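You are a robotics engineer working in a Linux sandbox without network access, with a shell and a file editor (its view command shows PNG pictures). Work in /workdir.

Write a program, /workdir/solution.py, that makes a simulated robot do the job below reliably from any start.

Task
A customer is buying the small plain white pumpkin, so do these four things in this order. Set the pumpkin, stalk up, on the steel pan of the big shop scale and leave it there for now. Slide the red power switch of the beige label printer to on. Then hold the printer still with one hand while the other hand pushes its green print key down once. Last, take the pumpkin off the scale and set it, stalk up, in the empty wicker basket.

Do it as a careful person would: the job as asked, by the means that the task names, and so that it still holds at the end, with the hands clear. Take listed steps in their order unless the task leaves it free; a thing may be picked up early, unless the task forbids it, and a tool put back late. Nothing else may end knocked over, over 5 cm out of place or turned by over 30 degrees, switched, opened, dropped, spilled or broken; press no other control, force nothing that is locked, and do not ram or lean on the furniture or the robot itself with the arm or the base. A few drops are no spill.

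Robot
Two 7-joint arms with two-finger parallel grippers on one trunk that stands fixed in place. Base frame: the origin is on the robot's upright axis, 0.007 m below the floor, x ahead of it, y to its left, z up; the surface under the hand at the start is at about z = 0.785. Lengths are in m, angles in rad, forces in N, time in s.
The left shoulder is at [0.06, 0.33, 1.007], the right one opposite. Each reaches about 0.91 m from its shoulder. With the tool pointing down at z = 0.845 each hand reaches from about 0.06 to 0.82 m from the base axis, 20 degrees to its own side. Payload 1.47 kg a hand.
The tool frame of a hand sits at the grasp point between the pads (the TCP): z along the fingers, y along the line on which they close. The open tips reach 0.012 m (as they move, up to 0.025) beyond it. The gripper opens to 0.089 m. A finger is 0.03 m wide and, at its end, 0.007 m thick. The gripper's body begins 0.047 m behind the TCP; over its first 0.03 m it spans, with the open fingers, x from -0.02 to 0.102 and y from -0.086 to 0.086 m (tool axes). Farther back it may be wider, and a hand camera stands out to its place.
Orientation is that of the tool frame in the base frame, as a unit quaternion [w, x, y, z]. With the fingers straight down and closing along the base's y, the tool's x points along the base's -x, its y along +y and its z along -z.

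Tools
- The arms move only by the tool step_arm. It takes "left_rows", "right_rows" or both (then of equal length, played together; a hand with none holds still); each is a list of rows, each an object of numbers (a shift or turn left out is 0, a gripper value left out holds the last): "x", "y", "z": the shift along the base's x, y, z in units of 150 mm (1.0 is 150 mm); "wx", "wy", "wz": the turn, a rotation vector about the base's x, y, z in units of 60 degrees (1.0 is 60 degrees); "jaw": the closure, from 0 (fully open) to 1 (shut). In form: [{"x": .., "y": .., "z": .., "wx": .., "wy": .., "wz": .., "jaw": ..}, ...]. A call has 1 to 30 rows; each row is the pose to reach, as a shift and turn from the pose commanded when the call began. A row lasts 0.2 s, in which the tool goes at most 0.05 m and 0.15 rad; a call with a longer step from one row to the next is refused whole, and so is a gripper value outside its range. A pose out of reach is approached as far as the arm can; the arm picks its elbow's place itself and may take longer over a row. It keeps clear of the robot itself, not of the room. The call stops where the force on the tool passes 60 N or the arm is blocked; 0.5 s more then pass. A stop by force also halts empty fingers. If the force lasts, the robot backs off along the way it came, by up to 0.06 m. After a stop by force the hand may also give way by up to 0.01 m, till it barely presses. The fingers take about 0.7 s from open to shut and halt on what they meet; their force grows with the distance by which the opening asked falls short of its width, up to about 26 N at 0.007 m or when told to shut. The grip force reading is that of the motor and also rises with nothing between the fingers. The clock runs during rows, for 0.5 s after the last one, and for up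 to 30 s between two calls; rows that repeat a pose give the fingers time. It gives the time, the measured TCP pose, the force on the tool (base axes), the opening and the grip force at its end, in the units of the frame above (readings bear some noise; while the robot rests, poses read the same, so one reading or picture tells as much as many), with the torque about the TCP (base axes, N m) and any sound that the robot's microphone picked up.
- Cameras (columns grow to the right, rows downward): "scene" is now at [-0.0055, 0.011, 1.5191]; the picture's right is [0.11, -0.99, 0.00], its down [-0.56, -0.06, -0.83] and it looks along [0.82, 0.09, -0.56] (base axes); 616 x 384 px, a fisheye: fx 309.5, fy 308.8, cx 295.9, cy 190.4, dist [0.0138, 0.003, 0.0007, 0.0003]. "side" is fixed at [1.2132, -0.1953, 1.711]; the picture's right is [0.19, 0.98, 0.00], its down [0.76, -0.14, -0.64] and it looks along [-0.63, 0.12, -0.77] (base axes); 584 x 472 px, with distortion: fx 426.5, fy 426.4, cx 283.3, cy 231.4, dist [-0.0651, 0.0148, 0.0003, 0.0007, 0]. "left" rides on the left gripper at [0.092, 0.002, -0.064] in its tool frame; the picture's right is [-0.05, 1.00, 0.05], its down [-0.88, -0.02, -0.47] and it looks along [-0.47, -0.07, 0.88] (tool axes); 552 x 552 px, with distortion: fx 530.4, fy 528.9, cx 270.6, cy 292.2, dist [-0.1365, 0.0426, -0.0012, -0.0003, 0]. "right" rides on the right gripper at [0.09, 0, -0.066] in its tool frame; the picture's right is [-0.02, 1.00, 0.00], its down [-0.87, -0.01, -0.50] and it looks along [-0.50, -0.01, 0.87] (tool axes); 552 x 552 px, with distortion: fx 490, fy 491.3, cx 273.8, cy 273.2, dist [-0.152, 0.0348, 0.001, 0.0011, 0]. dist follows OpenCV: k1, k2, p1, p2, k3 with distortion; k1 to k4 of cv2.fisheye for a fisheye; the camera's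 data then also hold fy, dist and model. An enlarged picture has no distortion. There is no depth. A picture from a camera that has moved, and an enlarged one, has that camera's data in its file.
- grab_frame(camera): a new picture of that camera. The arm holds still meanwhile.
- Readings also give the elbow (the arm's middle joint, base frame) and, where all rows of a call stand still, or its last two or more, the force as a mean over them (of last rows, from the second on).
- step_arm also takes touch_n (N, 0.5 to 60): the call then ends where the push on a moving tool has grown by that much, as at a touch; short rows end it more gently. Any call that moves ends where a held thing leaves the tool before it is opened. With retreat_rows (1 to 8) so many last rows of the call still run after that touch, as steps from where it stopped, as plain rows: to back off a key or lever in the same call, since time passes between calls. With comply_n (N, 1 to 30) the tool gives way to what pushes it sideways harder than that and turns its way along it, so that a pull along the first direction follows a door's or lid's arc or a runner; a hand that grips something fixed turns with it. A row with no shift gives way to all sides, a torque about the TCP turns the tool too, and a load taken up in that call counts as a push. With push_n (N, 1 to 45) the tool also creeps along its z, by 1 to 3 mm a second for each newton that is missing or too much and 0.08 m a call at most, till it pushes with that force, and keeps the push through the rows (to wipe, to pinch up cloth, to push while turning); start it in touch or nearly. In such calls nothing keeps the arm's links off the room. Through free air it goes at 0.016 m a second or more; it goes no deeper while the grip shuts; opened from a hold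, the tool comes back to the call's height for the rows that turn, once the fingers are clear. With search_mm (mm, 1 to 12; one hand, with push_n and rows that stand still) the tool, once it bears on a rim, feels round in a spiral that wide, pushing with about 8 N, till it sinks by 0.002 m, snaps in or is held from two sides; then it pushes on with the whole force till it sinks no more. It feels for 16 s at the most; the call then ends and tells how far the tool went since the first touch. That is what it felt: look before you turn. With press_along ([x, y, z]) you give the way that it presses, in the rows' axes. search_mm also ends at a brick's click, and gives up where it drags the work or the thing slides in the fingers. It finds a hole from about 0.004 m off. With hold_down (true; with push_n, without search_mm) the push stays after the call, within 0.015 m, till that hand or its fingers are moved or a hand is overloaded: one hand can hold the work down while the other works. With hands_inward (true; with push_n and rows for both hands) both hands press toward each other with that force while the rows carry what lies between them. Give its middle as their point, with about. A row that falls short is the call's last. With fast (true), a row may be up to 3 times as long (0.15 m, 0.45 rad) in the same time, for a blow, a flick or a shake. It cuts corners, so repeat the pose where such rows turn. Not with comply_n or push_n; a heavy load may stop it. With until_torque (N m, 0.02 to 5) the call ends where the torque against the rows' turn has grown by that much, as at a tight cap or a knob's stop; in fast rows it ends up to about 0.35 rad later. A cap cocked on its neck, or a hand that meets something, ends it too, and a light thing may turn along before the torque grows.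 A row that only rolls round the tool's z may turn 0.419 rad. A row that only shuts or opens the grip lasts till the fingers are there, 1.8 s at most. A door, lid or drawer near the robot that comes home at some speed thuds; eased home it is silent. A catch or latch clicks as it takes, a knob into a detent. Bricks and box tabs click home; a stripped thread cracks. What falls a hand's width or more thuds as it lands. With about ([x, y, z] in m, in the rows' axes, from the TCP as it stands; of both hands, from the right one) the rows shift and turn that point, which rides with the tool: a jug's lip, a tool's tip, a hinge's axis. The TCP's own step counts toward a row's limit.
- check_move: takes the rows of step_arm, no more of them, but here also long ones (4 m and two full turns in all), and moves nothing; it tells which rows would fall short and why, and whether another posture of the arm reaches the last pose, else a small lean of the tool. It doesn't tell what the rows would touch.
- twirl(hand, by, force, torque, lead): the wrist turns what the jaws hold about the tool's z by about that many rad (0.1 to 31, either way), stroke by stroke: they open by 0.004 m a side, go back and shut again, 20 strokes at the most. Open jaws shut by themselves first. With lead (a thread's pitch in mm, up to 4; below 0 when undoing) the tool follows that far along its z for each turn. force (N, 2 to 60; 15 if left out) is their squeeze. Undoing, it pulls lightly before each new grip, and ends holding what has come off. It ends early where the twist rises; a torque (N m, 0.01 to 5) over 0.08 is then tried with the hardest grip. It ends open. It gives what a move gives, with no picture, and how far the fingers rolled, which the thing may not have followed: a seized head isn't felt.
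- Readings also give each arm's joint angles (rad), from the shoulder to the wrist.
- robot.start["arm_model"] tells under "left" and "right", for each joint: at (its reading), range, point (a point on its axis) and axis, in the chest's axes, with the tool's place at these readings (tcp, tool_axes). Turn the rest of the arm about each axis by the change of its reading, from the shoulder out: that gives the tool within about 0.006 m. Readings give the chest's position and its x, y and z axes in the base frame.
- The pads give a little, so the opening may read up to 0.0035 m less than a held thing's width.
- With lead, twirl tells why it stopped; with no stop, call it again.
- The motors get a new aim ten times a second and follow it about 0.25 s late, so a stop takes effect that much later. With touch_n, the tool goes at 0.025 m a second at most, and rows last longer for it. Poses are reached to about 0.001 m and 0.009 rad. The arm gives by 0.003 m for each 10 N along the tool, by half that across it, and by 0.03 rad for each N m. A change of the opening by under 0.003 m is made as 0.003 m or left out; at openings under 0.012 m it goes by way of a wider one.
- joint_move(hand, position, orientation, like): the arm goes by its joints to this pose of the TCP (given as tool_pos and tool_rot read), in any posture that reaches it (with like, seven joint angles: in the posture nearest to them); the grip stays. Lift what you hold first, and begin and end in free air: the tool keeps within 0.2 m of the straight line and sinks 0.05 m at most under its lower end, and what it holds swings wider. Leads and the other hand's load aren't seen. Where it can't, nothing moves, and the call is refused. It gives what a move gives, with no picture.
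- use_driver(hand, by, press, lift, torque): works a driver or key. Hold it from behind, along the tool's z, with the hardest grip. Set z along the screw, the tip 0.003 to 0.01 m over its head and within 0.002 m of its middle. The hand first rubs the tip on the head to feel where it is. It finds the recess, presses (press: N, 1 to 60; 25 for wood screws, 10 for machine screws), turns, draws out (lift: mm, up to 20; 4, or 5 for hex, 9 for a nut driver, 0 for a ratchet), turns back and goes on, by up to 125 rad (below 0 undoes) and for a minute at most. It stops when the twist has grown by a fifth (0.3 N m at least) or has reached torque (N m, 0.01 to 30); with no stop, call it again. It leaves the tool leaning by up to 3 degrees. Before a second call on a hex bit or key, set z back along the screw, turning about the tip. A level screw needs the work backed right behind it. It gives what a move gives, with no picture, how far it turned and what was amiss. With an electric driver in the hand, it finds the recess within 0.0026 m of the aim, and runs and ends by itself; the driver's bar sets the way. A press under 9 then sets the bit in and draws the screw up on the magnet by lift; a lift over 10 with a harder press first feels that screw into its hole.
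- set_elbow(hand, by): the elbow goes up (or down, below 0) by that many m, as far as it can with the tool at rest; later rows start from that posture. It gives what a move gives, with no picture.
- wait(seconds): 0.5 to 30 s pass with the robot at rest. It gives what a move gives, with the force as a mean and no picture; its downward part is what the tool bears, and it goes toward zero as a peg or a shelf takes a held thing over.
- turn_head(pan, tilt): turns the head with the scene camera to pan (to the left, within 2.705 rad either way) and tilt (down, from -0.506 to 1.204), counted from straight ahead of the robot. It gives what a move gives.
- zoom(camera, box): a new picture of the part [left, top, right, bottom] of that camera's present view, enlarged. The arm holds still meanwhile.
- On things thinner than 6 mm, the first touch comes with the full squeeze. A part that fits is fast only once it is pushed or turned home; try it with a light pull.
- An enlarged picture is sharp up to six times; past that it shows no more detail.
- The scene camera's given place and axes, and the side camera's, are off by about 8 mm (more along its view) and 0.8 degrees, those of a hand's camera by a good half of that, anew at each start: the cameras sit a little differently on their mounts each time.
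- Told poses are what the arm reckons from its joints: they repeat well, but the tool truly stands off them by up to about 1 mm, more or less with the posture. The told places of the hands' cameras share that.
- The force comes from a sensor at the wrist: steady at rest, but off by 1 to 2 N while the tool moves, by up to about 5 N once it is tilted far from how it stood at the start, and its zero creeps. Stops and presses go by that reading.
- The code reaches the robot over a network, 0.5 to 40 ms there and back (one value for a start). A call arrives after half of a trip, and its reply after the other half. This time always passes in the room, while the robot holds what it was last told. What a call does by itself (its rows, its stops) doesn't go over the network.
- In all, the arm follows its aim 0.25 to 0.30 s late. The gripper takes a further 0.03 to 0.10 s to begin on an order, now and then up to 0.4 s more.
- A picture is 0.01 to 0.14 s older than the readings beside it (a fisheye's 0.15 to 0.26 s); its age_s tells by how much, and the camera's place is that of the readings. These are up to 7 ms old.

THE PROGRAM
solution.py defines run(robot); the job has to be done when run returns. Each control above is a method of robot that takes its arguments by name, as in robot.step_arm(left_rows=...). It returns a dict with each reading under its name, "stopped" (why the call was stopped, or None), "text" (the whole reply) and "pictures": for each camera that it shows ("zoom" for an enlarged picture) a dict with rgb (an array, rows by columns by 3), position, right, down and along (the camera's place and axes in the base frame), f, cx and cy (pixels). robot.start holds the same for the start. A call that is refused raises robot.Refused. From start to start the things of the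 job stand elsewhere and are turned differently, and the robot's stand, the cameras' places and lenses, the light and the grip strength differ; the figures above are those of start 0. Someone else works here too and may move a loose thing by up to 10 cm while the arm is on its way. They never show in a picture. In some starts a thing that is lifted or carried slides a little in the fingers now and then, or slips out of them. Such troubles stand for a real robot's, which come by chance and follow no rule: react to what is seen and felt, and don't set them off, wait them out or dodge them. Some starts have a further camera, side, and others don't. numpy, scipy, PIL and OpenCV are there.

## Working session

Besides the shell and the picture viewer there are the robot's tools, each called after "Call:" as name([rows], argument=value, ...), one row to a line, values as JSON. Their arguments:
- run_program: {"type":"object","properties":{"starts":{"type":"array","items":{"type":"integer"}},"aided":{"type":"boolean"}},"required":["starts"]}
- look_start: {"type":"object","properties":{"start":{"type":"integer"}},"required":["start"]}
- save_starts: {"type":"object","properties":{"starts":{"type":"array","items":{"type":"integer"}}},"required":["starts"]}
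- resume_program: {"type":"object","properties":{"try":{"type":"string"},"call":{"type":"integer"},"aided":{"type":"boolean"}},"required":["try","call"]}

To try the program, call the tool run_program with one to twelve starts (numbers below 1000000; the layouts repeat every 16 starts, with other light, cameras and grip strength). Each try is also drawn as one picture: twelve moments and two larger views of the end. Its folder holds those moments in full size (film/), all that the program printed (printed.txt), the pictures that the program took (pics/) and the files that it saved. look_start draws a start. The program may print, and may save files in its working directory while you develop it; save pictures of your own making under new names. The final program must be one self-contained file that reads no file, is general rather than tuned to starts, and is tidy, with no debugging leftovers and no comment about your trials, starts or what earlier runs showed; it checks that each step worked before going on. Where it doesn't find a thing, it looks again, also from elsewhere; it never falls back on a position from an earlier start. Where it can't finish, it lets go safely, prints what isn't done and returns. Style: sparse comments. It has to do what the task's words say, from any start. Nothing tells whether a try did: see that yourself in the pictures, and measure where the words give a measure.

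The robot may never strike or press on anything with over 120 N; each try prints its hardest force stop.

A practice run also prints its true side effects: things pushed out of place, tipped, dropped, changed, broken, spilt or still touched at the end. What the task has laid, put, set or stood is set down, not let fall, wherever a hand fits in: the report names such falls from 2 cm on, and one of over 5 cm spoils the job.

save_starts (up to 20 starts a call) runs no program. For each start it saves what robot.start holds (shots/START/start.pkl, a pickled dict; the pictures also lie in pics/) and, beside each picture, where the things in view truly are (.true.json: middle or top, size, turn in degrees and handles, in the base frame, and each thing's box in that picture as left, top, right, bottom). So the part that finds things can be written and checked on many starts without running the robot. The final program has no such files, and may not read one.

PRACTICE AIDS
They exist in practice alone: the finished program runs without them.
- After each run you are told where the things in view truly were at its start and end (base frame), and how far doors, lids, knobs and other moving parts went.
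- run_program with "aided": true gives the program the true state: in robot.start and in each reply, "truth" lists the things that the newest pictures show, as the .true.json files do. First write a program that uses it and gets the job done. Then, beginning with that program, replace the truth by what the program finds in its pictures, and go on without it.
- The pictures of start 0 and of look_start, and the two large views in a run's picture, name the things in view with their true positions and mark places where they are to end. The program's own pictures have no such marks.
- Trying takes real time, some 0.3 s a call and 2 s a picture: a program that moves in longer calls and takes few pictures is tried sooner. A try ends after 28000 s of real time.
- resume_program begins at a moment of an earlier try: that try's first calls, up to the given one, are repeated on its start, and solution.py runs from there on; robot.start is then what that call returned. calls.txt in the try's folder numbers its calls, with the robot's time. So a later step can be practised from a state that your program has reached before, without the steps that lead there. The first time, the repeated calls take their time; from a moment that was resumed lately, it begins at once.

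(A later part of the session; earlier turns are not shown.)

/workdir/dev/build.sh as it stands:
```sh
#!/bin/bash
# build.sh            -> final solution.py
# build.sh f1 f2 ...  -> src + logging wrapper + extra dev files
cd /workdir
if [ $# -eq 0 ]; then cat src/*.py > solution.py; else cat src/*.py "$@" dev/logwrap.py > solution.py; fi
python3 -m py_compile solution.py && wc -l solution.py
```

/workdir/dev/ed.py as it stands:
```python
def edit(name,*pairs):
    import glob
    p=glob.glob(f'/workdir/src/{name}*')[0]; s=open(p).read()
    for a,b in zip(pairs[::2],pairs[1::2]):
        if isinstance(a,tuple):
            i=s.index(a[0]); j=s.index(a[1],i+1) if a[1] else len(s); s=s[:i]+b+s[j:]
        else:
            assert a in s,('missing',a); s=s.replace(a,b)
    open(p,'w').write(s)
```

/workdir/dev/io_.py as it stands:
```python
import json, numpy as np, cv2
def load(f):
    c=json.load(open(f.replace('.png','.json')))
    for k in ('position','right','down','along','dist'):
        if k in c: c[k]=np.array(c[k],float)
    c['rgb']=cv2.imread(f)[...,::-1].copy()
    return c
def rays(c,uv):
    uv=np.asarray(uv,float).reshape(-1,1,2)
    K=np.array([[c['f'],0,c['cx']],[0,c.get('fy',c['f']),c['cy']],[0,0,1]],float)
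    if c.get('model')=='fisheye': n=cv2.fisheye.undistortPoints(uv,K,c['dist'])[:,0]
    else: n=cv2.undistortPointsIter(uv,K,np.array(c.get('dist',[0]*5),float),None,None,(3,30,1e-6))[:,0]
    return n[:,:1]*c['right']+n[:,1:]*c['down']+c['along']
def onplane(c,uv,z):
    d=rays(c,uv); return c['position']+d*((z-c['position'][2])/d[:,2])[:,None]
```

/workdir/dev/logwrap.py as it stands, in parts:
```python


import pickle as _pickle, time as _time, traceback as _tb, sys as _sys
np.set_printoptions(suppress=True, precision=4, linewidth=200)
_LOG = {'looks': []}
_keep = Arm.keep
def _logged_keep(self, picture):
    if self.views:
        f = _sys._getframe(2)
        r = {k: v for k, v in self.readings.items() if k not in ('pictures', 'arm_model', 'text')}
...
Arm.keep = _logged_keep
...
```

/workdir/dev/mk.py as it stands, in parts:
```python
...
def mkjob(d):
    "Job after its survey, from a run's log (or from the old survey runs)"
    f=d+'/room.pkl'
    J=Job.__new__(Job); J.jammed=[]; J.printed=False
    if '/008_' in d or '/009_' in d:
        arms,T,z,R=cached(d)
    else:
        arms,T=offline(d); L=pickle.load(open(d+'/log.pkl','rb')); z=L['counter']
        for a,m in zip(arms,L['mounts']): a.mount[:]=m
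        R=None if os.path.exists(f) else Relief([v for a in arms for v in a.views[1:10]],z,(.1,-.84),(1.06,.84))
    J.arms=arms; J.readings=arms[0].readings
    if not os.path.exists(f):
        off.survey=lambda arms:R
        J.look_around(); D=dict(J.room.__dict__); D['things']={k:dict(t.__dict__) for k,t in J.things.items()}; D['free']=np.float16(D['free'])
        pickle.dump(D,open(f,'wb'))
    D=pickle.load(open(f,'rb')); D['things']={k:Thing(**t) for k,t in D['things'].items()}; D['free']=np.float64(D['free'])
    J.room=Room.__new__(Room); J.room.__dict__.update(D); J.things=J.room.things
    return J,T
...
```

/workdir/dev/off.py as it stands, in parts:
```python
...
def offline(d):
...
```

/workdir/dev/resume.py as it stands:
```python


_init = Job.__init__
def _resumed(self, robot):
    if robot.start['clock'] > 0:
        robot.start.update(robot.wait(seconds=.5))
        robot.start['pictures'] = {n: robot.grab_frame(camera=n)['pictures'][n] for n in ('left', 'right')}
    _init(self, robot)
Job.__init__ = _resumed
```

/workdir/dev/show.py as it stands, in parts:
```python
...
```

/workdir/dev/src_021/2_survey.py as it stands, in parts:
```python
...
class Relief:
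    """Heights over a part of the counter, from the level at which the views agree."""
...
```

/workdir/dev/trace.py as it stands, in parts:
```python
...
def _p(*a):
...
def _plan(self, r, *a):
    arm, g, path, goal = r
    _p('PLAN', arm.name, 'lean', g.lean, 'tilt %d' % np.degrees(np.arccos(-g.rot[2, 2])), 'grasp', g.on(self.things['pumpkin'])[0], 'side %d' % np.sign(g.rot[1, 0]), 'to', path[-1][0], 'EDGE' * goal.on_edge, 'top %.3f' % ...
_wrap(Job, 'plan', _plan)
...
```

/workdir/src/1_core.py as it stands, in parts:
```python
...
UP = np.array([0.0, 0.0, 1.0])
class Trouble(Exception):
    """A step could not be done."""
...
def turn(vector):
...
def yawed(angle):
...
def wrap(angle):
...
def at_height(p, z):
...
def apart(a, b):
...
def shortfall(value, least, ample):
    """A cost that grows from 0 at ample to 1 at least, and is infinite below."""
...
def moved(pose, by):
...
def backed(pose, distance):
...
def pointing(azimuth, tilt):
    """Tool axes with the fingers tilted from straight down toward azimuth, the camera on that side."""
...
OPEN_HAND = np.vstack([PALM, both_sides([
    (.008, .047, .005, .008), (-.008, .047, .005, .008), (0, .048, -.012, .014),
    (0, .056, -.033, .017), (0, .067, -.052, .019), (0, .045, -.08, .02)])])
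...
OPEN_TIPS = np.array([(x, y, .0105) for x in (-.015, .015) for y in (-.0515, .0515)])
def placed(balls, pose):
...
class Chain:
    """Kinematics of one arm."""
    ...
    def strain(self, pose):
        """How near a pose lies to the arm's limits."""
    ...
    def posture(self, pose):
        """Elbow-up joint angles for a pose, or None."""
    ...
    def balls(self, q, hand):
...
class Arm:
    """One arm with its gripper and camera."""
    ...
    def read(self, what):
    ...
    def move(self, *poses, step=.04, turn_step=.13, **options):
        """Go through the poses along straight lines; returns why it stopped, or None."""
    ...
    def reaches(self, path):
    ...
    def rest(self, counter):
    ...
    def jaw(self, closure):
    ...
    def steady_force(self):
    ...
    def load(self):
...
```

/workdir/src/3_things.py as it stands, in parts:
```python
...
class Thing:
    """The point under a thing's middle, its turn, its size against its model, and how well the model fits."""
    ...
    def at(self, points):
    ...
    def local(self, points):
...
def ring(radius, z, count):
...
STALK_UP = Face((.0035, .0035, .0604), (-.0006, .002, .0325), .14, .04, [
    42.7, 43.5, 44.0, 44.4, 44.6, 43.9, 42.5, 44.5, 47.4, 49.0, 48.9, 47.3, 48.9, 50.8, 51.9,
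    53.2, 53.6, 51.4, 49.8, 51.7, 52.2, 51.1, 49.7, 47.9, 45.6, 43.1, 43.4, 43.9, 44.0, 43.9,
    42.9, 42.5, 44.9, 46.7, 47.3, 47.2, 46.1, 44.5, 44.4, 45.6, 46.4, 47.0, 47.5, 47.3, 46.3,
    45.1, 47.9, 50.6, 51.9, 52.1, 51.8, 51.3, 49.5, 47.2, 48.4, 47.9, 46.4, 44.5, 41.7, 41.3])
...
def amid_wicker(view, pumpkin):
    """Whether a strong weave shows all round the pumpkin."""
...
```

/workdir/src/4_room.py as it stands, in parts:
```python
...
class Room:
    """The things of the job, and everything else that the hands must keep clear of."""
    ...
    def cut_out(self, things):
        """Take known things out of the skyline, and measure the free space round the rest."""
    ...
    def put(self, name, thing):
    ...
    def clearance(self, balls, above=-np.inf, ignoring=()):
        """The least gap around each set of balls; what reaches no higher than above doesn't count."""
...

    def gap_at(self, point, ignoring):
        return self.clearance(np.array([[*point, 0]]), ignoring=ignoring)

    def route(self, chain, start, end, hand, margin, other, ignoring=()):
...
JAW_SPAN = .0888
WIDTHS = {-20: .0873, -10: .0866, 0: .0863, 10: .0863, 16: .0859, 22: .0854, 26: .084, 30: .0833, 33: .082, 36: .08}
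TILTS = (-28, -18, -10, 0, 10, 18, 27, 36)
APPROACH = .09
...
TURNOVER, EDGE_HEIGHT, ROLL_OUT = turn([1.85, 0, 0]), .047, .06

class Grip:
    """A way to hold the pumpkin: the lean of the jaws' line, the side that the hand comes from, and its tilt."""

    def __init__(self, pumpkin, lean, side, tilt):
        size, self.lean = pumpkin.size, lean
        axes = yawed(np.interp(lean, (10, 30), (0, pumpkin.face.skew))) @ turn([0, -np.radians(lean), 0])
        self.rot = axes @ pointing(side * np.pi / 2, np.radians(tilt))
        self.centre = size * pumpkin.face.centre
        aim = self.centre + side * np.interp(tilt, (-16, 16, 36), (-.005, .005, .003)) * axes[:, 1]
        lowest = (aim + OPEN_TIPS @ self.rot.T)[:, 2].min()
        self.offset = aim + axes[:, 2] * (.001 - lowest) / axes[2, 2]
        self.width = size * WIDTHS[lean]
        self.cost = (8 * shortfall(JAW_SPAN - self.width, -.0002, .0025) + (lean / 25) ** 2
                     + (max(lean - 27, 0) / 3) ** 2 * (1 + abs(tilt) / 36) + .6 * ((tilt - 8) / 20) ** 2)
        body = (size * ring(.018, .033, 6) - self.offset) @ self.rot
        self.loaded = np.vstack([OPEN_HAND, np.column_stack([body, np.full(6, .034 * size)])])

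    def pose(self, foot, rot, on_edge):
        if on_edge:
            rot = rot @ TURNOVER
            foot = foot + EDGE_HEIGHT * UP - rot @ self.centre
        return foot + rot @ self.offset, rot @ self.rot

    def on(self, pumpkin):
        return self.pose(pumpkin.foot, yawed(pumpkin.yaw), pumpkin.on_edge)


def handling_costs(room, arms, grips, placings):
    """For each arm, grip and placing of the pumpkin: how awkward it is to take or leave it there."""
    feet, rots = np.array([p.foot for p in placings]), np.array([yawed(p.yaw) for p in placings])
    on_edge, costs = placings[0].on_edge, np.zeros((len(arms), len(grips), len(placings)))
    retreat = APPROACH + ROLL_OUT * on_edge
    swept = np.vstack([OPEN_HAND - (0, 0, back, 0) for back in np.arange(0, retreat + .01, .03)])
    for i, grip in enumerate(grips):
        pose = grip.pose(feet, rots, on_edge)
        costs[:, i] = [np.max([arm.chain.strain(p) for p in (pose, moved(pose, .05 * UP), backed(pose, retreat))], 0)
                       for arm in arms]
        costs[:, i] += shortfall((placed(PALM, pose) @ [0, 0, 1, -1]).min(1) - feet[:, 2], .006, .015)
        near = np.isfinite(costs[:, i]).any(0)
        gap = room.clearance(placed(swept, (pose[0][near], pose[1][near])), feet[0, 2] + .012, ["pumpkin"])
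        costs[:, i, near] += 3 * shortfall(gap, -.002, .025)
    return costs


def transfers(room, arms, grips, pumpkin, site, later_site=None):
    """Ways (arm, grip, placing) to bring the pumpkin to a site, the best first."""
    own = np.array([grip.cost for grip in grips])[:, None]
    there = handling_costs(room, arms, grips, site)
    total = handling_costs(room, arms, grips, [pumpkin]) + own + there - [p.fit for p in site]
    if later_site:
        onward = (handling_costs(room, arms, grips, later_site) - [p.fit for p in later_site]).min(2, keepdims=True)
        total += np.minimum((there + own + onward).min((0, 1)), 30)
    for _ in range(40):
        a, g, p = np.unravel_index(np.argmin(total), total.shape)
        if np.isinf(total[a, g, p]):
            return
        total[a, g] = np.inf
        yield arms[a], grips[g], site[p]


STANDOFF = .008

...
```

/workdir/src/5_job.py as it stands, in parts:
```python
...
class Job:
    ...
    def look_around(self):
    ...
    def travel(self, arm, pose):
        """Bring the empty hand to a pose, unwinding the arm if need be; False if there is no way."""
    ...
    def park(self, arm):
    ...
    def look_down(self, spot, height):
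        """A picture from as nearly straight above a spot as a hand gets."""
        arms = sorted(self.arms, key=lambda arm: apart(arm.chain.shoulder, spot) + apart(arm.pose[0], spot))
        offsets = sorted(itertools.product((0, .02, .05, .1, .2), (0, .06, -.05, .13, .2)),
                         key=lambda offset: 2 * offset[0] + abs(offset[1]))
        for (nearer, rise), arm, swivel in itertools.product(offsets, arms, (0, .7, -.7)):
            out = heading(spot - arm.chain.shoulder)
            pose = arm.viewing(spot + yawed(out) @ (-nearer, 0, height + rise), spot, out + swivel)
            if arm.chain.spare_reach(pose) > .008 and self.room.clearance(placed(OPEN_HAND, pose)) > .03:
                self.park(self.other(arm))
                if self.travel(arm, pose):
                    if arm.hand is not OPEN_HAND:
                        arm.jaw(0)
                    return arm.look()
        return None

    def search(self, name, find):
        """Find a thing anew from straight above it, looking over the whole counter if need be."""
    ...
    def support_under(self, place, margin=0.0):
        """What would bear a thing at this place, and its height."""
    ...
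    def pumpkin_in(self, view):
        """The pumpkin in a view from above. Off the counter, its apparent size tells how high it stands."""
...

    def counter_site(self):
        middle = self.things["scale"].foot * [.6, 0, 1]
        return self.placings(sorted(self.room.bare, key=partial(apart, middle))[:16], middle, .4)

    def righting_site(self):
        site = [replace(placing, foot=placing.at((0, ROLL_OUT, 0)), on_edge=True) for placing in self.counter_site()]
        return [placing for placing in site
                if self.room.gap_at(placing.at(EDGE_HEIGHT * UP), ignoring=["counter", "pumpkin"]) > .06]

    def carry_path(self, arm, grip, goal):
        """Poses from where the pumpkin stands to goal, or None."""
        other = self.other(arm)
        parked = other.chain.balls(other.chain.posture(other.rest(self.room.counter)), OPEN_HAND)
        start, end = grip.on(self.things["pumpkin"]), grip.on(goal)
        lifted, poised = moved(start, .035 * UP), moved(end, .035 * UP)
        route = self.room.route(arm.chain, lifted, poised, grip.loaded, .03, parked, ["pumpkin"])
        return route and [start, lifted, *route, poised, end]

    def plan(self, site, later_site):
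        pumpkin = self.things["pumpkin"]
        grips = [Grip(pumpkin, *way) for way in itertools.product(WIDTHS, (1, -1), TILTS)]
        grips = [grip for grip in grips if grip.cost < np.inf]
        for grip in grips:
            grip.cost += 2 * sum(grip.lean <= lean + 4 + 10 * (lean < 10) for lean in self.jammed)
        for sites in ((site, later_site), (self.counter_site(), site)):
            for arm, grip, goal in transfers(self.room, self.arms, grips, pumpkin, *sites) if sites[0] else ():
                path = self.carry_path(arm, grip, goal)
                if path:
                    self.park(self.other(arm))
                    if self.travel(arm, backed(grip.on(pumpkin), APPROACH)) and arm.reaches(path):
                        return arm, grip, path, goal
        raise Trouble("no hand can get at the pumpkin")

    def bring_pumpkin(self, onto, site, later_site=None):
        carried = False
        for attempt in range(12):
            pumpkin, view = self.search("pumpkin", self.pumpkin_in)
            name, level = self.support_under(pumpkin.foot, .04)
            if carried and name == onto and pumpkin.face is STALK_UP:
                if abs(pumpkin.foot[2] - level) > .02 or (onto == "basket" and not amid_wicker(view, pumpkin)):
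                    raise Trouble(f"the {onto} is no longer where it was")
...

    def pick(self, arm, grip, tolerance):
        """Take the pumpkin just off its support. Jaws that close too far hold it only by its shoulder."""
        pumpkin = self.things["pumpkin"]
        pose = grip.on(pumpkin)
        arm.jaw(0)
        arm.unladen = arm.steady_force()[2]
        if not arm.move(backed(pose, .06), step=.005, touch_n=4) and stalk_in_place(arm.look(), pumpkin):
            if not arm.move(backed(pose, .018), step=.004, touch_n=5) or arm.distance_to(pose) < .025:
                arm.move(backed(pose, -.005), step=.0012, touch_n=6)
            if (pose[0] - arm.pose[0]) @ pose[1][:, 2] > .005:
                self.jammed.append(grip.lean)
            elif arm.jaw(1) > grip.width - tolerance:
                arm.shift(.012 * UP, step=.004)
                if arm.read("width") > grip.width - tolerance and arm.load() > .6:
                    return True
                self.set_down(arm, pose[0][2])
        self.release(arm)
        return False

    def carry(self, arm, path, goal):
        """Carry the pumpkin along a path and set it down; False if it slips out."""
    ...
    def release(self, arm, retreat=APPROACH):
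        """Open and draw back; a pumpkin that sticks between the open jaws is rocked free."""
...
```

View /workdir/runs/024_start46/sky.png

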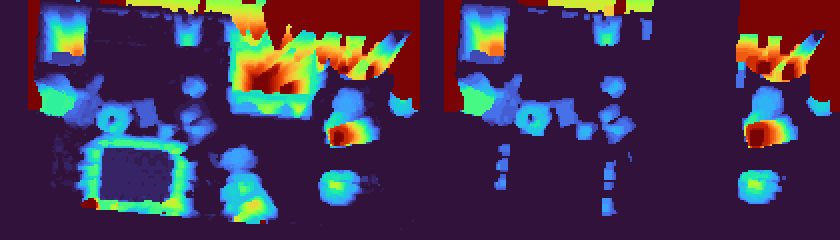

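```bash
cd /workdir && grep 'SEE\|SURVEY\|PLAN' runs/024_start46/trace.txt | cut -c1-250 | head -4; cat >> dev/trace.py <<'E'
_plan0 = Job.plan
def _snap(self, *a):
    def plain(t): return dict(t.__dict__, face=t.face and ('STALK_UP' if t.face is STALK_UP else 'STALK_DOWN'))
    D = dict(self.room.__dict__, things={k: plain(t) for k, t in self.things.items()}, free=None)
    _LOG.setdefault('plans', []).append((D, {k: v for k, v in self.readings.items() if k != 'pictures'}, list(self.jammed)))
    _LOG['lenses'] = [(a.lens_place, a.lens_axis) for a in self.arms]
    return _plan0(self, *a)
Job.plan = _snap
E
cat >> dev/mk.py <<'E'
def planjob(d,i=-1):
    "Job as it stood at the i-th plan() of a traced run"
    L=pickle.load(open(d+'/log.pkl','rb')); D,rd,jam=L['plans'][i]
    J=Job.__new__(Job); J.jammed=jam; J.readings=rd; J.arms=[]
    for n,(lp,la) in zip(('right','left'),L['lenses']):
        a=Arm.__new__(Arm); a.name,a.readings,a.side,a.lens_place,a.lens_axis=n,rd,1 if n=='left' else -1,lp,la
        a.chain=Chain(rd['arm_model'][n],np.array(rd['chest position'])); J.arms.append(a)
    J.room=Room.__new__(Room); J.room.__dict__.update(D)
    J.things=J.room.things={k:Thing(**dict(t,face=t['face'] and globals()[t['face']])) for k,t in D['things'].items()}
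    J.room.cut_out({}); return J
E
cat > dev/t32.py <<'E'
from mk import *
import off
d='../runs/024_start46'; L=pickle.load(open(d+'/log.pkl','rb')); L['start']=pickle.load(open('../runs/019_start46/log.pkl','rb'))['start']; L['looks']=L['looks'][-17:]; pickle.dump(L,open(d+'/log.pkl','wb'))
arms,T=offline(d); z=L['counter']
for a,m in zip(arms,L['mounts']): a.mount[:]=m
R=Relief([v for a in arms for v in a.views[1:9]],z,(.1,-.84),(1.06,.84)); off.survey=lambda a:R
J=Job.__new__(Job); J.arms=arms; J.things={}; J.jammed=[]; J.look_around()
p=J.pumpkin_in(arms[0].views[-1]); J.room.put('pumpkin',p); print(p,J.things['printer'].local(p.foot),len(J.room.bare),len(J.righting_site()))
for w in itertools.product(WIDTHS,(1,-1),TILTS):
    g=Grip(p,*w)
    if g.cost<np.inf:
        pose=g.on(p); swept=placed(np.vstack([OPEN_HAND-(0,0,b,0) for b in (0,.03,.06,.09)]),pose)
        c=handling_costs(J.room,arms,[g],[p])[:,0,0]
        if w[0] in(26,30): print(w,c,'printer %.3f rest %.3f'%(J.room.clearance(swept,z+.012,['pumpkin']),J.room.clearance(swept,z+.012,['pumpkin','printer'])),[round(float(a.chain.strain(pose)),1) for a in arms])
E
cd dev; python3 t32.py
```

```text
SURVEY counter 0.7893 scale [ 0.7961 -0.257 ] -4 1.022 0.46; basket [0.3581 0.2924] -5 1.017 0.45; printer [ 0.276  -0.1421] 33 1.039 1.47; pumpkin [ 0.4253 -0.1143] 6 1.030 0.78; counter [ 0. -0.] 0 1.000 0.00;
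SEE pumpkin [ 0.4247 -0.115   0.7893] DOWN yaw -159 size 1.030 fit 0.97
SURVEY counter 0.7898 scale [ 0.7962 -0.2562] -4 1.026 0.45; basket [0.358 0.292] -5 1.017 0.45; printer [ 0.2757 -0.1423] 33 1.035 1.74; pumpkin [ 0.4248 -0.1146] 5 1.030 0.87; counter [ 0. -0.] 0 1.000 0.00;
SEE pumpkin [ 0.4242 -0.1147  0.7898] DOWN yaw -159 size 1.030 fit 0.97
Thing(foot=array([ 0.4242, -0.1146,  0.7896]), yaw=np.float64(0.11055964303897842), size=np.float64(1.0291349277651738), fit=np.float64(0.9666666666666667), face=<off.Face object at 0x7fa88ac5b750>, on_edge=False) [ 0.1348 -0.0557  0.    ] 28 319
(26, 1, -28) [inf inf] printer -0.019 rest 0.011 [0.0, 0.6]
(26, 1, -18) [inf inf] printer -0.019 rest 0.025 [0.0, 0.7]
(26, 1, -10) [inf inf] printer -0.019 rest 0.038 [0.0, 0.8]
(26, 1, 0) [inf inf] printer -0.019 rest 0.052 [0.0, 0.9]
(26, 1, 10) [inf inf] printer -0.019 rest 0.057 [0.0, 0.9]
(26, 1, 18) [inf inf] printer -0.019 rest 0.056 [0.0, 1.0]
(26, 1, 27) [inf inf] printer -0.019 rest 0.057 [0.0, 1.0]
(26, 1, 36) [inf inf] printer -0.021 rest 0.058 [0.0, inf]
(26, -1, -28) [inf inf] printer -0.019 rest 0.056 [0.2, 0.0]
(26, -1, -18) [inf inf] printer -0.019 rest 0.056 [0.2, 0.0]
(26, -1, -10) [inf inf] printer -0.019 rest 0.057 [0.3, 0.0]
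(26, -1, 0) [inf inf] printer -0.019 rest 0.061 [0.4, 0.0]
(26, -1, 10) [inf inf] printer -0.019 rest 0.065 [0.5, 0.0]
(26, -1, 18) [inf inf] printer -0.019 rest 0.066 [0.6, 0.0]
(26, -1, 27) [inf inf] printer -0.019 rest 0.057 [0.6, 0.0]
(26, -1, 36) [inf inf] printer -0.019 rest 0.048 [0.7, 0.0]
(30, 1, -28) [inf inf] printer -0.019 rest 0.013 [0.0, 0.6]
(30, 1, -18) [inf inf] printer -0.019 rest 0.027 [0.0, 0.7]
(30, 1, -10) [inf inf] printer -0.019 rest 0.039 [0.0, 0.8]
(30, 1, 0) [inf inf] printer -0.019 rest 0.054 [0.0, 0.9]
(30, 1, 10) [inf inf] printer -0.019 rest 0.056 [0.0, 0.9]
(30, 1, 18) [inf inf] printer -0.019 rest 0.055 [0.0, 1.0]
(30, 1, 27) [inf inf] printer -0.020 rest 0.056 [0.1, 1.0]
(30, 1, 36) [inf inf] printer -0.023 rest 0.057 [0.1, 1.0]
(30, -1, -28) [inf inf] printer -0.020 rest 0.055 [0.3, 0.0]
(30, -1, -18) [inf inf] printer -0.019 rest 0.054 [0.3, 0.0]
(30, -1, -10) [inf inf] printer -0.019 rest 0.056 [0.4, 0.0]
(30, -1, 0) [inf inf] printer -0.019 rest 0.059 [0.5, 0.0]
(30, -1, 10) [inf inf] printer -0.019 rest 0.063 [0.6, 0.0]
(30, -1, 18) [inf inf] printer -0.019 rest 0.065 [0.7, 0.0]
(30, -1, 27) [inf inf] printer -0.019 rest 0.058 [0.7, 0.0]
(30, -1, 36) [inf inf] printer -0.019 rest 0.049 [0.8, 0.0]
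```

```bash
cd /workdir/dev && python3 - <<'E'
from ed import edit
edit('4',
('class Grip:','    def pose(self, foot'),'''class Grip:
    """A way to hold the pumpkin: the lean of the jaws' line, the side that the hand comes from, and its tilt."""
    lift, margin = .035, .03

    def __init__(self, pumpkin, lean, side, tilt):
        size, self.lean = pumpkin.size, lean
        axes = yawed(np.interp(lean, (10, 30), (0, pumpkin.face.skew))) @ turn([0, -np.radians(lean), 0])
        self.rot = axes @ pointing(side * np.pi / 2, np.radians(tilt))
        self.centre = size * pumpkin.face.centre
        aim = self.centre + side * np.interp(tilt, (-16, 16, 36), (-.005, .005, .003)) * axes[:, 1]
        lowest = (aim + OPEN_TIPS @ self.rot.T)[:, 2].min()
        self.offset = aim + axes[:, 2] * (.001 - lowest) / axes[2, 2]
        self.width = size * WIDTHS[lean]
        self.cost = (8 * shortfall(JAW_SPAN - self.width, -.0002, .0025) + (lean / 25) ** 2
                     + (max(lean - 27, 0) / 3) ** 2 * (1 + abs(tilt) / 36) + .6 * ((tilt - 8) / 20) ** 2)
        body = (size * ring(.018, .033, 6) - self.offset) @ self.rot
        self.loaded = np.vstack([OPEN_HAND, np.column_stack([body, np.full(6, .034 * size)])])

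''',
'def handling_costs','''class ShoulderGrip(Grip):
    """A shallow hold from any side, good only for sliding the pumpkin."""
    lift, margin = .002, 0

    def __init__(self, pumpkin, azimuth, tilt):
        self.rot, self.cost, self.loaded = pointing(azimuth, tilt), 4 * tilt ** 2, OPEN_HAND
        self.offset = .033 * pumpkin.size * UP - .005 * self.rot[:, 2]


def handling_costs''',
('def transfers','STANDOFF ='),'''def site_costs(room, arms, grips, site):
    own = np.array([grip.cost for grip in grips])[:, None]
    return handling_costs(room, arms, grips, site) + own - [p.fit for p in site]


def on_the_way(room, arms, grips, site, later_site):
    """The site, with each placing marked down by how awkward it is to go on from there."""
    if not site or not later_site:
        return site
    onward = handling_costs(room, arms, grips, site) + site_costs(room, arms, grips, later_site).min(2, keepdims=True)
    return [replace(p, fit=p.fit - min(cost, 30)) for p, cost in zip(site, onward.min((0, 1)))]


def transfers(room, arms, grips, pumpkin, site):
    """Ways (arm, grip, placing) to bring the pumpkin to a site, the best first."""
    total = handling_costs(room, arms, grips, [pumpkin]) + site_costs(room, arms, grips, site)
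    for _ in range(40):
        a, g, p = np.unravel_index(np.argmin(total), total.shape)
        if np.isinf(total[a, g, p]):
            return
        total[a, g] = np.inf
        yield arms[a], grips[g], site[p]


''',
'''    def gap_at(self, point, ignoring):
        return self.clearance(np.array([[*point, 0]]), ignoring=ignoring)
''','''    def gap_at(self, points, ignoring=("counter", "pumpkin")):
        return self.clearance(np.insert(np.atleast_2d(points), 3, 0, axis=1), ignoring=ignoring)
''')
edit('5',
('    def counter_site','    def pick('),'''    def counter_site(self):
        middle, here = self.things["scale"].foot * [.6, 0, 1], self.things["pumpkin"].foot
        feet = {tuple(foot) for spot in (middle, here) for foot in sorted(self.room.bare, key=partial(apart, spot))[:12]}
        return self.placings(np.array(sorted(feet)), here, .4)

    def righting_site(self):
        site = [replace(placing, foot=placing.at((0, ROLL_OUT, 0)), on_edge=True) for placing in self.counter_site()]
        return [placing for placing in site if self.room.gap_at(placing.at(EDGE_HEIGHT * UP)) > .06]

    def sliding_site(self):
        """Placings on the surface that the pumpkin lies on, with nothing in between."""
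        pumpkin = self.things["pumpkin"]
        site = {"scale": self.pan_site, "basket": self.basket_site, "counter": self.counter_site}
        start = pumpkin.at(.05 * UP)
        narrowest = min(self.room.gap_at(start), .045) - .004
        return [replace(p, fit=-10 * apart(p.foot, start) - abs(wrap(p.yaw - pumpkin.yaw)))
                for p in site[self.support_under(start)[0]]()
                if self.room.gap_at(np.linspace(start, at_height(p.foot, start[2]), 30)) > narrowest]

    def carry_path(self, arm, grip, goal):
        """Poses from where the pumpkin stands to goal, or None."""
        other = self.other(arm)
        parked = other.chain.balls(other.chain.posture(other.rest(self.room.counter)), OPEN_HAND)
        start, end = grip.on(self.things["pumpkin"]), grip.on(goal)
        lifted, poised = moved(start, grip.lift * UP), moved(end, grip.lift * UP)
        route = self.room.route(arm.chain, lifted, poised, grip.loaded, grip.margin, parked, ["pumpkin"])
        if route and (grip.margin or max(pose[0][2] for pose in route) < lifted[0][2] + .015):
            return [start, lifted, *route, poised, end]
        return None

    def plan(self, site, later_site=None):
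        """Bring a hand up to the pumpkin, to take it to a site: straight, by way of the counter, or sliding first."""
        pumpkin = self.things["pumpkin"]
        firm = [Grip(pumpkin, *way) for way in itertools.product(WIDTHS, (1, -1), TILTS)]
        firm = [grip for grip in firm if grip.cost < np.inf]
        for grip in firm:
            grip.cost += 2 * sum(grip.lean <= lean + 4 + 10 * (lean < 10) for lean in self.jammed)
        shallow = [ShoulderGrip(pumpkin, i * np.pi / 8, tilt) for i in range(16) for tilt in (0, .3)]
        for grips, first, then in ((firm, site, later_site), (firm, self.counter_site, site),
                                   (shallow, self.sliding_site, self.counter_site)):
            placings = on_the_way(self.room, self.arms, firm, first(), then and then())
            for arm, grip, goal in transfers(self.room, self.arms, grips, pumpkin, placings) if placings else ():
                path = self.carry_path(arm, grip, goal)
                if path:
                    self.park(self.other(arm))
                    if self.travel(arm, backed(path[0], APPROACH)) and arm.reaches(path):
                        return arm, grip, path, goal
        raise Trouble("no hand can get at the pumpkin")

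    def bring_pumpkin(self, onto, *sites):
        carried = False
        for attempt in range(12):
            pumpkin, view = self.search("pumpkin", self.pumpkin_in)
            name, level = self.support_under(pumpkin.foot, .04)
            if carried and name == onto and pumpkin.face is STALK_UP:
                if abs(pumpkin.foot[2] - level) > .02 or (onto == "basket" and not amid_wicker(view, pumpkin)):
                    raise Trouble(f"the {onto} is no longer where it was")
                return
            arm, grip, path, goal = self.plan(*sites) if pumpkin.face is STALK_UP else self.plan(self.righting_site)
            arm.jaw(0)
            arm.unladen, carried = arm.steady_force()[2], False
            if isinstance(grip, ShoulderGrip):
                self.slide(arm, path)
            elif self.pick(arm, grip, .0035 + .0007 * attempt):
                carried = self.carry(arm, path, goal)
        raise Trouble("the pumpkin doesn't get there")

    def slide(self, arm, path):
        arm.move(path[0], step=.002, touch_n=5)
        short = arm.pose[0] - path[0][0]
        if arm.jaw(1) > .04:
            arm.move(*[moved(pose, short) for pose in path[1:]], step=.005, turn_step=.08, touch_n=15)
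            self.things["pumpkin"].foot = at_height(arm.pose[0], self.support_under(arm.pose[0])[1])
        self.release(arm)

''',
'''        arm.jaw(0)
        arm.unladen = arm.steady_force()[2]
        if not arm.move(backed(pose, .06)''','''        if not arm.move(backed(pose, .06)''')
s=open('trace.py').read()
s=s.replace("_p('PLAN', arm.name, 'lean', g.lean,","_p('PLAN', arm.name, 'lean', getattr(g, 'lean', 'SLIDE'),")
open('trace.py','w').write(s)
E
cd .. && dev/build.sh dev/trace.py dev/resume.py
cat > dev/tr.sh <<'E'
#!/bin/bash
# tr.sh rundirs : the key events of traced runs
for d in "$@"; do echo "== $d"; grep -a 'SEE\|PLAN\|PICK\|STOP\|DROP\|STANDS.*False' $d/trace.txt | cut -c1-${W:-135} | uniq -c | sed 's/^ *1 //'; done
E
chmod +x dev/tr.sh
```

```text
1490 solution.py
```

Call:
resume_program(try="019_start46", call=264)

```text
start 46: the program ran to its end; ended at 603 s after 119 calls; force stops 0; side effects: white tipped; white was dropped, not set down; picture: runs/025_start46/film.png
truly, at the start (base frame, m): white pumpkin middle [0.507, -0.325, 0.822], turned 84.0 degrees; shop scale pan top [0.797, -0.26, 0.898], turned -95.0 degrees; power switch of the label printer middle [0.339, -0.156, 0.876], slid to 0.0 (shut 0.0, open 0.017); label printer middle [0.275, -0.143, 0.828], turned 123.0 degrees; print key middle [0.296, -0.092, 0.875], slid to -0.0 (shut 0.0, open 0.004); basket top [0.359, 0.291, 0.797], turned -95.0 degrees; rubber stamp middle [0.53, 0.172, 0.83], turned -52.0 degrees; ink pad middle [0.54, 0.038, 0.796], turned -59.0 degrees; lid of the label printer middle [0.229, -0.173, 0.872], turned to -0.0 degrees (shut 0.0, open 105.0); lid of the ink pad middle [0.605, 0.076, 0.791], turned to 180.0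 degrees (shut 0.0, open 180.0); flask cup middle [0.514, -0.513, 1.029], turned 91.0 degrees; wicker basket middle [0.359, 0.291, 0.851], turned -95.0 degrees; order card middle [0.524, -0.102, 0.789], turned -106.0 degrees; full label roll middle [0.699, 0.064, 0.82], turned -50.0 degrees; sponge middle [0.596, 0.252, 0.806]
truly, at the end (base frame, m): white pumpkin middle [0.434, -0.175, 0.821], turned -10.0 degrees; shop scale pan top [0.797, -0.26, 0.898], turned -95.0 degrees; power switch of the label printer middle [0.329, -0.143, 0.876], slid to 0.0166 (shut 0.0, open 0.017); label printer middle [0.274, -0.143, 0.828], turned 123.0 degrees; print key middle [0.296, -0.092, 0.875], slid to -0.0 (shut 0.0, open 0.004); basket top [0.359, 0.291, 0.797], turned -95.0 degrees; order card middle [0.518, -0.1, 0.79], turned -106.0 degrees; lid of the label printer middle [0.229, -0.173, 0.872], turned to -0.0 degrees (shut 0.0, open 105.0); shop scale tare button middle [0.623, -0.308, 0.856], slid to -0.0 (shut 0.0, open 0.002); ink pad middle [0.54, 0.038, 0.796], turned -59.0 degrees; onion squash middle [0.316, -0.505, 0.857], turned -107.0 degrees; vacuum flask middle [0.514, -0.513, 0.92], turned 91.0 degrees; price ticket middle [0.653, -0.43, 0.789], turned -15.0 degrees; lid of the ink pad middle [0.605, 0.076, 0.791], turned to 180.0 degrees (shut 0.0, open 180.0); flask cup middle [0.514, -0.513, 1.029], turned 91.0 degrees; shop scale middle [0.776, -0.258, 1.007], turned -95.0 degrees
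truly, parts that move: power switch of the label printer slides from 0 (shut) to 17 (open) mm: 0 at the start, 0 to 16.6 on the way, 16.6 at the end; print key slides from 0 (shut) to 4 (open) mm: -0 at the start, -0 to -0 on the way, -0 at the end; lid of the label printer turns from 0 (shut) to 105 (open) degrees: -0 at the start, -0 to -0 on the way, -0 at the end; lid of the ink pad turns from 0 (shut) to 180 (open) degrees: 180 at the start, 180 to 180 on the way, 180 at the end; shop scale tare button slides from 0 (shut) to 2 (open) mm: -0 at the start, -0 to -0 on the way, -0 at the end
Traceback (most recent call last):
  File "solution.py", line 1486, in run
    _run(robot)
    ~~~~^^^^^^^
  File "solution.py", line 1394, in run
    steps[name]()
    ~~~~~~~~~~~^^
  File "solution.py", line 1268, in weigh
    self.bring_pumpkin("scale", self.pan_site, self.basket_site)
    ~~~~~~~~~~~~~~~~~~^^^^^^^^^^^^^^^^^^^^^^^^^^^^^^^^^^^^^^^^^^
  File "solution.py", line 1192, in bring_pumpkin
    elif self.pick(arm, grip, .0035 + .0007 * attempt):
         ~~~~~~~~~^^^^^^^^^^^^^^^^^^^^^^^^^^^^^^^^^^^^
  File "solution.py", line 1412, in g
    r = f(self, *a, **k); after(self, r, *a, **k); return r
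  File "solution.py", line 1208, in pick
    if not arm.move(backed(pose, .06), step=.005, touch_n=4) and stalk_in_place(arm.look(), pumpkin):
                                                                 ^^^^^^^^^^^^^^
NameError: name 'stalk_in_place' is not defined
```

```bash
cd /workdir && sed -i 's/stalk_in_place/eye_in_place/' src/5_job.py && cat > dev/lint.py <<'E'
import ast,builtins,glob,re
src=''.join(open(f).read() for f in sorted(glob.glob('/workdir/src/*.py'))); t=ast.parse(src)
import symtable
top=symtable.symtable(src,'s','exec'); known={s.get_name() for s in top.get_symbols() if s.is_assigned() or s.is_imported() or s.is_namespace()}|set(dir(builtins))
def walk(tb):
    for s in tb.get_symbols():
        if s.is_global() and s.is_referenced() and s.get_name() not in known: print('UNDEFINED',s.get_name(),'in',tb.get_name())
    for c in tb.get_children(): walk(c)
walk(top)
names=[n.name for n in ast.walk(t) if isinstance(n,(ast.FunctionDef,ast.ClassDef))]+[s.get_name() for s in top.get_symbols() if s.is_assigned() or s.is_imported()]
for n in set(names):
    if len(re.findall(r'\b%s\b'%n,src))<2 and n!='run': print('UNUSED',n)
for i,l in enumerate(src.split('\n')):
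    if len(l)>120: print('LONG',i+1,len(l),l.strip()[:50])
E
echo 'python3 dev/lint.py' >> dev/build.sh; dev/build.sh dev/trace.py dev/resume.py; grep -A14 'SLIDE' runs/025_start46/trace.txt | cut -c1-150; dev/tr.sh runs/025_start46
```

```text
1490 solution.py
UNUSED cKDTree
LONG 689 126 probes = pumpkin.at(pumpkin.face.eye + grid(shifts
LONG 1131 121 feet = {tuple(foot) for spot in (middle, here) for
PLAN right lean SLIDE tilt 0 grasp [ 0.424  -0.1147  0.8286] side 0 to [ 0.436  -0.264   0.8286]  top 0.831
 517.6 r jaw<bring_pumpkin 2  p [ 0.4234 -0.1143  0.9188] F [-0.2  0.2  0. ] w 0.0888 oF [0. 0. 0.] j3 1.0  
 519.0 r steady_force<bring_pumpkin 4  p [ 0.4234 -0.1143  0.9188] F [-0.2  0.  -0.2] w 0.0888 oF [0. 0. 0.] j3 1.0  
 524.0 r slide<bring_pumpkin 22 {'touch_n': 5} p [ 0.424  -0.1151  0.8756] F [0.  0.2 0.2] w 0.0884 oF [0. 0. 0.] j3 1.1  
 527.5 r slide<bring_pumpkin 22 {'touch_n': 5} p [ 0.4241 -0.1143  0.8496] F [-0.4  0.3  1.1] w 0.0888 oF [0. 0. 0.] j3 1.1  TOUCH
 528.7 r jaw<slide 2  p [ 0.4258 -0.1138  0.8542] F [-0.1  0.3  8.2] w 0.0845 oF [0. 0. 0.] j3 1.1  
 531.3 r slide<bring_pumpkin 22 {'touch_n': 15} p [ 0.4298 -0.1377  0.8599] F [-0.8 -0.1  6.7] w 0.0792 oF [0. 0. 0.] j3 1.0  TOUCH
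 532.9 r jaw<release 2  p [ 0.4298 -0.1376  0.8601] F [0.2 0.1 0.1] w 0.0888 oF [0. 0. 0.] j3 1.0  
 534.0 r release<slide 3  p [ 0.4287 -0.138   0.8649] F [-0.1  0.  -0.1] w 0.0888 oF [ 0. -0.  0.] j3 1.0  
 535.3 r steady_force<load 4  p [ 0.4286 -0.1381  0.8647] F [-0.1  0.   0. ] w 0.0888 oF [0. 0. 0.] j3 1.0  
 536.5 r release<slide 3  p [ 0.4283 -0.1381  0.8726] F [0.3 0.1 0. ] w 0.0888 oF [0. 0. 0.] j3 1.0  
 537.8 r steady_force<load 4  p [ 0.4286 -0.1379  0.8729] F [0.3 0.3 0.2] w 0.0888 oF [0. 0. 0.] j3 1.0  
 539.0 r release<slide 3  p [ 0.4284 -0.138   0.881 ] F [0.  0.5 0.1] w 0.0888 oF [0. 0. 0.] j3 1.0  
 540.3 r steady_force<load 4  p [ 0.4283 -0.1381  0.8808] F [-0.1  0.7  0.1] w 0.0888 oF [0. 0. 0.] j3 1.0  
 542.9 r release<slide 10  p [ 0.4293 -0.1374  0.9498] F [0.2 0.2 0.3] w 0.0888 oF [0. 0. 0.] j3 0.9  
--
PLAN right lean SLIDE tilt 0 grasp [ 0.4283 -0.1436  0.8286] side 0 to [ 0.436  -0.264   0.8286]  top 0.831
 560.2 r jaw<bring_pumpkin 2  p [ 0.428  -0.1435  0.919 ] F [-0.2 -0.2  0.1] w 0.0888 oF [ 0. -0.  0.] j3 0.9  
 561.6 r steady_force<bring_pumpkin 4  p [ 0.428  -0.1435  0.919 ] F [-0.3 -0.2  0.2] w 0.0888 oF [0. 0. 0.] j3 0.9  
 566.5 r slide<bring_pumpkin 22 {'touch_n': 5} p [ 0.4283 -0.1439  0.8751] F [0.2 0.7 0.3] w 0.0888 oF [0. 0. 0.] j3 1.0  
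 570.2 r slide<bring_pumpkin 22 {'touch_n': 5} p [ 0.429  -0.1442  0.8499] F [ 0.2 -0.1  1.5] w 0.0888 oF [ 0. -0.  0.] j3 1.0  TOUCH
 571.9 r jaw<slide 2  p [ 0.4305 -0.1433  0.8543] F [-0.5  0.7 10.2] w 0.0845 oF [ 0. -0.  0.] j3 1.0  
 574.5 r slide<bring_pumpkin 22 {'touch_n': 15} p [ 0.4346 -0.1662  0.8609] F [-1.   0.2  7.5] w 0.0785 oF [ 0. -0.  0.] j3 1.0  TOUCH
 576.1 r jaw<release 2  p [ 0.4348 -0.1664  0.8606] F [0.1 0.5 0.1] w 0.0888 oF [0. 0. 0.] j3 1.0  
 577.2 r release<slide 3  p [ 0.4333 -0.166   0.865 ] F [-0.2  0.  -0.5] w 0.0888 oF [0. 0. 0.] j3 1.0  
 578.6 r steady_force<load 4  p [ 0.4332 -0.1661  0.8649] F [-0.2  0.  -0.5] w 0.0888 oF [ 0. -0.  0.] j3 1.0  
 579.7 r release<slide 3  p [ 0.4332 -0.1669  0.8728] F [-0.2  0.  -0.1] w 0.0888 oF [ 1. -0.  0.] j3 0.9  
 581.0 r steady_force<load 4  p [ 0.4332 -0.1669  0.8726] F [-0.1  0.  -0.1] w 0.0888 oF [ 0. -0.  0.] j3 0.9  
 582.2 r release<slide 3  p [ 0.4334 -0.1665  0.8812] F [-0.2  0.2 -0.1] w 0.0888 oF [ 0. -0.  0.] j3 0.9  
 583.5 r steady_force<load 4  p [ 0.433  -0.1664  0.8808] F [-0.2 -0.1 -0.4] w 0.0888 oF [1. 0. 0.] j3 0.9  
 586.1 r release<slide 10  p [ 0.4349 -0.1664  0.9511] F [-0.3  0.2  0. ] w 0.0888 oF [ 0. -0.  0.] j3 0.8  
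== runs/025_start46
SEE pumpkin [ 0.424  -0.1147  0.7897] DOWN yaw -159 size 1.028 fit 0.97
PLAN right lean SLIDE tilt 0 grasp [ 0.424  -0.1147  0.8286] side 0 to [ 0.436  -0.264   0.8286]  top 0.831
SEE pumpkin [ 0.4283 -0.1436  0.7897] DOWN yaw -159 size 1.027 fit 0.98
PLAN right lean SLIDE tilt 0 grasp [ 0.4283 -0.1436  0.8286] side 0 to [ 0.436  -0.264   0.8286]  top 0.831
SEE pumpkin [ 0.4321 -0.1718  0.7897] DOWN yaw -161 size 1.028 fit 1.00
PLAN right lean 26 tilt 43 grasp [ 0.429  -0.1675  0.8288] side 1 to [ 0.4825 -0.355   0.8288]  top 0.934
```

Call:
resume_program(try="019_start46", call=264)

```text
start 46: the program ran to its end; ended at 1925 s after 765 calls; force stops 0; side effects: white tipped; white was dropped, not set down; picture: runs/026_start46/film.png
truly, at the start (base frame, m): white pumpkin middle [0.507, -0.325, 0.822], turned 84.0 degrees; shop scale pan top [0.797, -0.26, 0.898], turned -95.0 degrees; power switch of the label printer middle [0.339, -0.156, 0.876], slid to 0.0 (shut 0.0, open 0.017); label printer middle [0.275, -0.143, 0.828], turned 123.0 degrees; print key middle [0.296, -0.092, 0.875], slid to -0.0 (shut 0.0, open 0.004); basket top [0.359, 0.291, 0.797], turned -95.0 degrees; rubber stamp middle [0.53, 0.172, 0.83], turned -52.0 degrees; ink pad middle [0.54, 0.038, 0.796], turned -59.0 degrees; lid of the label printer middle [0.229, -0.173, 0.872], turned to -0.0 degrees (shut 0.0, open 105.0); lid of the ink pad middle [0.605, 0.076, 0.791], turned to 180.0 degrees (shut 0.0, open 180.0); flask cup middle [0.514, -0.513, 1.029], turned 91.0 degrees; wicker basket middle [0.359, 0.291, 0.851], turned -95.0 degrees; order card middle [0.524, -0.102, 0.789], turned -106.0 degrees; full label roll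 middle [0.699, 0.064, 0.82], turned -50.0 degrees; sponge middle [0.596, 0.252, 0.806]
truly, at the end (base frame, m): white pumpkin middle [0.421, -0.135, 0.823], turned -10.0 degrees; shop scale pan top [0.797, -0.26, 0.898], turned -95.0 degrees; power switch of the label printer middle [0.329, -0.143, 0.876], slid to 0.0166 (shut 0.0, open 0.017); label printer middle [0.274, -0.143, 0.828], turned 123.0 degrees; print key middle [0.296, -0.092, 0.875], slid to -0.0 (shut 0.0, open 0.004); basket top [0.359, 0.291, 0.797], turned -95.0 degrees; flask cup middle [0.514, -0.513, 1.029], turned 91.0 degrees; vacuum flask middle [0.514, -0.513, 0.92], turned 91.0 degrees; onion squash middle [0.316, -0.505, 0.857], turned -107.0 degrees
truly, parts that move: power switch of the label printer slides from 0 (shut) to 17 (open) mm: 0 at the start, 0 to 16.6 on the way, 16.6 at the end; print key slides from 0 (shut) to 4 (open) mm: -0 at the start, -0 to -0 on the way, -0 at the end; lid of the label printer turns from 0 (shut) to 105 (open) degrees: -0 at the start, -0 to -0 on the way, -0 at the end; lid of the ink pad turns from 0 (shut) to 180 (open) degrees: 180 at the start, 180 to 180 on the way, 180 at the end; shop scale tare button slides from 0 (shut) to 2 (open) mm: -0 at the start, -0 to -0 on the way, -0 at the end; plant mister trigger turns from 0 (shut) to 20 (open) degrees: -0 at the start, -0 to -0 on the way, -0 at the end; seed scale tare button slides from 0 (shut) to 2 (open) mm: -0 at the start, -0 to -0 on the way, -0 at the end
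Held up: the pumpkin is not to be found.
Held up: the pumpkin is not to be found.
Held up: the pumpkin is not to be found.
Held up: the pumpkin is not to be found.
Not done: setting the pumpkin on the scale, switching the printer on, pushing the print key, setting the pumpkin in the basket.
```

```bash
cd /workdir && dev/tr.sh runs/026_start46 | head -22; grep -a -A32 'PLAN right lean 26' runs/026_start46/trace.txt | cut -c1-150 | head -22; python3 dev/show.py 4 380 '#(2[0-7]) ' runs/026_start46
```

```text
== runs/026_start46
SEE pumpkin [ 0.4241 -0.1149  0.7895] DOWN yaw -159 size 1.029 fit 0.98
PLAN right lean SLIDE tilt 0 grasp [ 0.4241 -0.1149  0.8284] side 0 to [ 0.436  -0.264   0.8284]  top 0.830
SEE pumpkin [ 0.4179 -0.1346  0.8052] up yaw -76 size 1.029 fit 0.47
SEE pumpkin [ 0.4208 -0.132   0.7895] up yaw -2 size 1.015 fit 0.50
SEE pumpkin [ 0.4178 -0.1353  0.7895] up yaw -108 size 1.015 fit 0.58
SEE pumpkin [ 0.4284 -0.1333  0.812 ] DOWN yaw 37 size 1.029 fit 0.50
SEE pumpkin [ 0.4171 -0.1348  0.8057] up yaw -69 size 1.029 fit 0.52
SEE pumpkin [ 0.4156 -0.1347  0.7895] up yaw -109 size 1.039 fit 0.50
SEE pumpkin [ 0.4134 -0.1369  0.8161] DOWN yaw -2 size 1.029 fit 0.53
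     13 SEE pumpkin None
SEE pumpkin [0.6646 0.6077 0.7895] DOWN yaw -24 size 1.053 fit 0.52
SEE pumpkin [0.6629 0.6036 0.8293] DOWN yaw -171 size 1.029 fit 0.52
      2 SEE pumpkin None
SEE pumpkin [ 0.4152 -0.1332  0.7896] DOWN yaw 37 size 1.036 fit 0.48
SEE pumpkin [ 0.4205 -0.1319  0.7896] up yaw -2 size 1.016 fit 0.57
SEE pumpkin [ 0.4384 -0.1161  0.8986] up yaw -169 size 1.029 fit 0.53
SEE pumpkin [ 0.4207 -0.1315  0.7896] up yaw -2 size 1.012 fit 0.52
SEE pumpkin [ 0.4217 -0.1317  0.7896] up yaw -5 size 1.009 fit 0.55
SEE pumpkin [ 0.4176 -0.1351  0.7896] up yaw -109 size 1.017 fit 0.55
SEE pumpkin [ 0.4155 -0.1351  0.7896] up yaw -109 size 1.039 fit 0.53
SEE pumpkin [ 0.4172 -0.1353  0.7896] up yaw -108 size 1.018 fit 0.50
```

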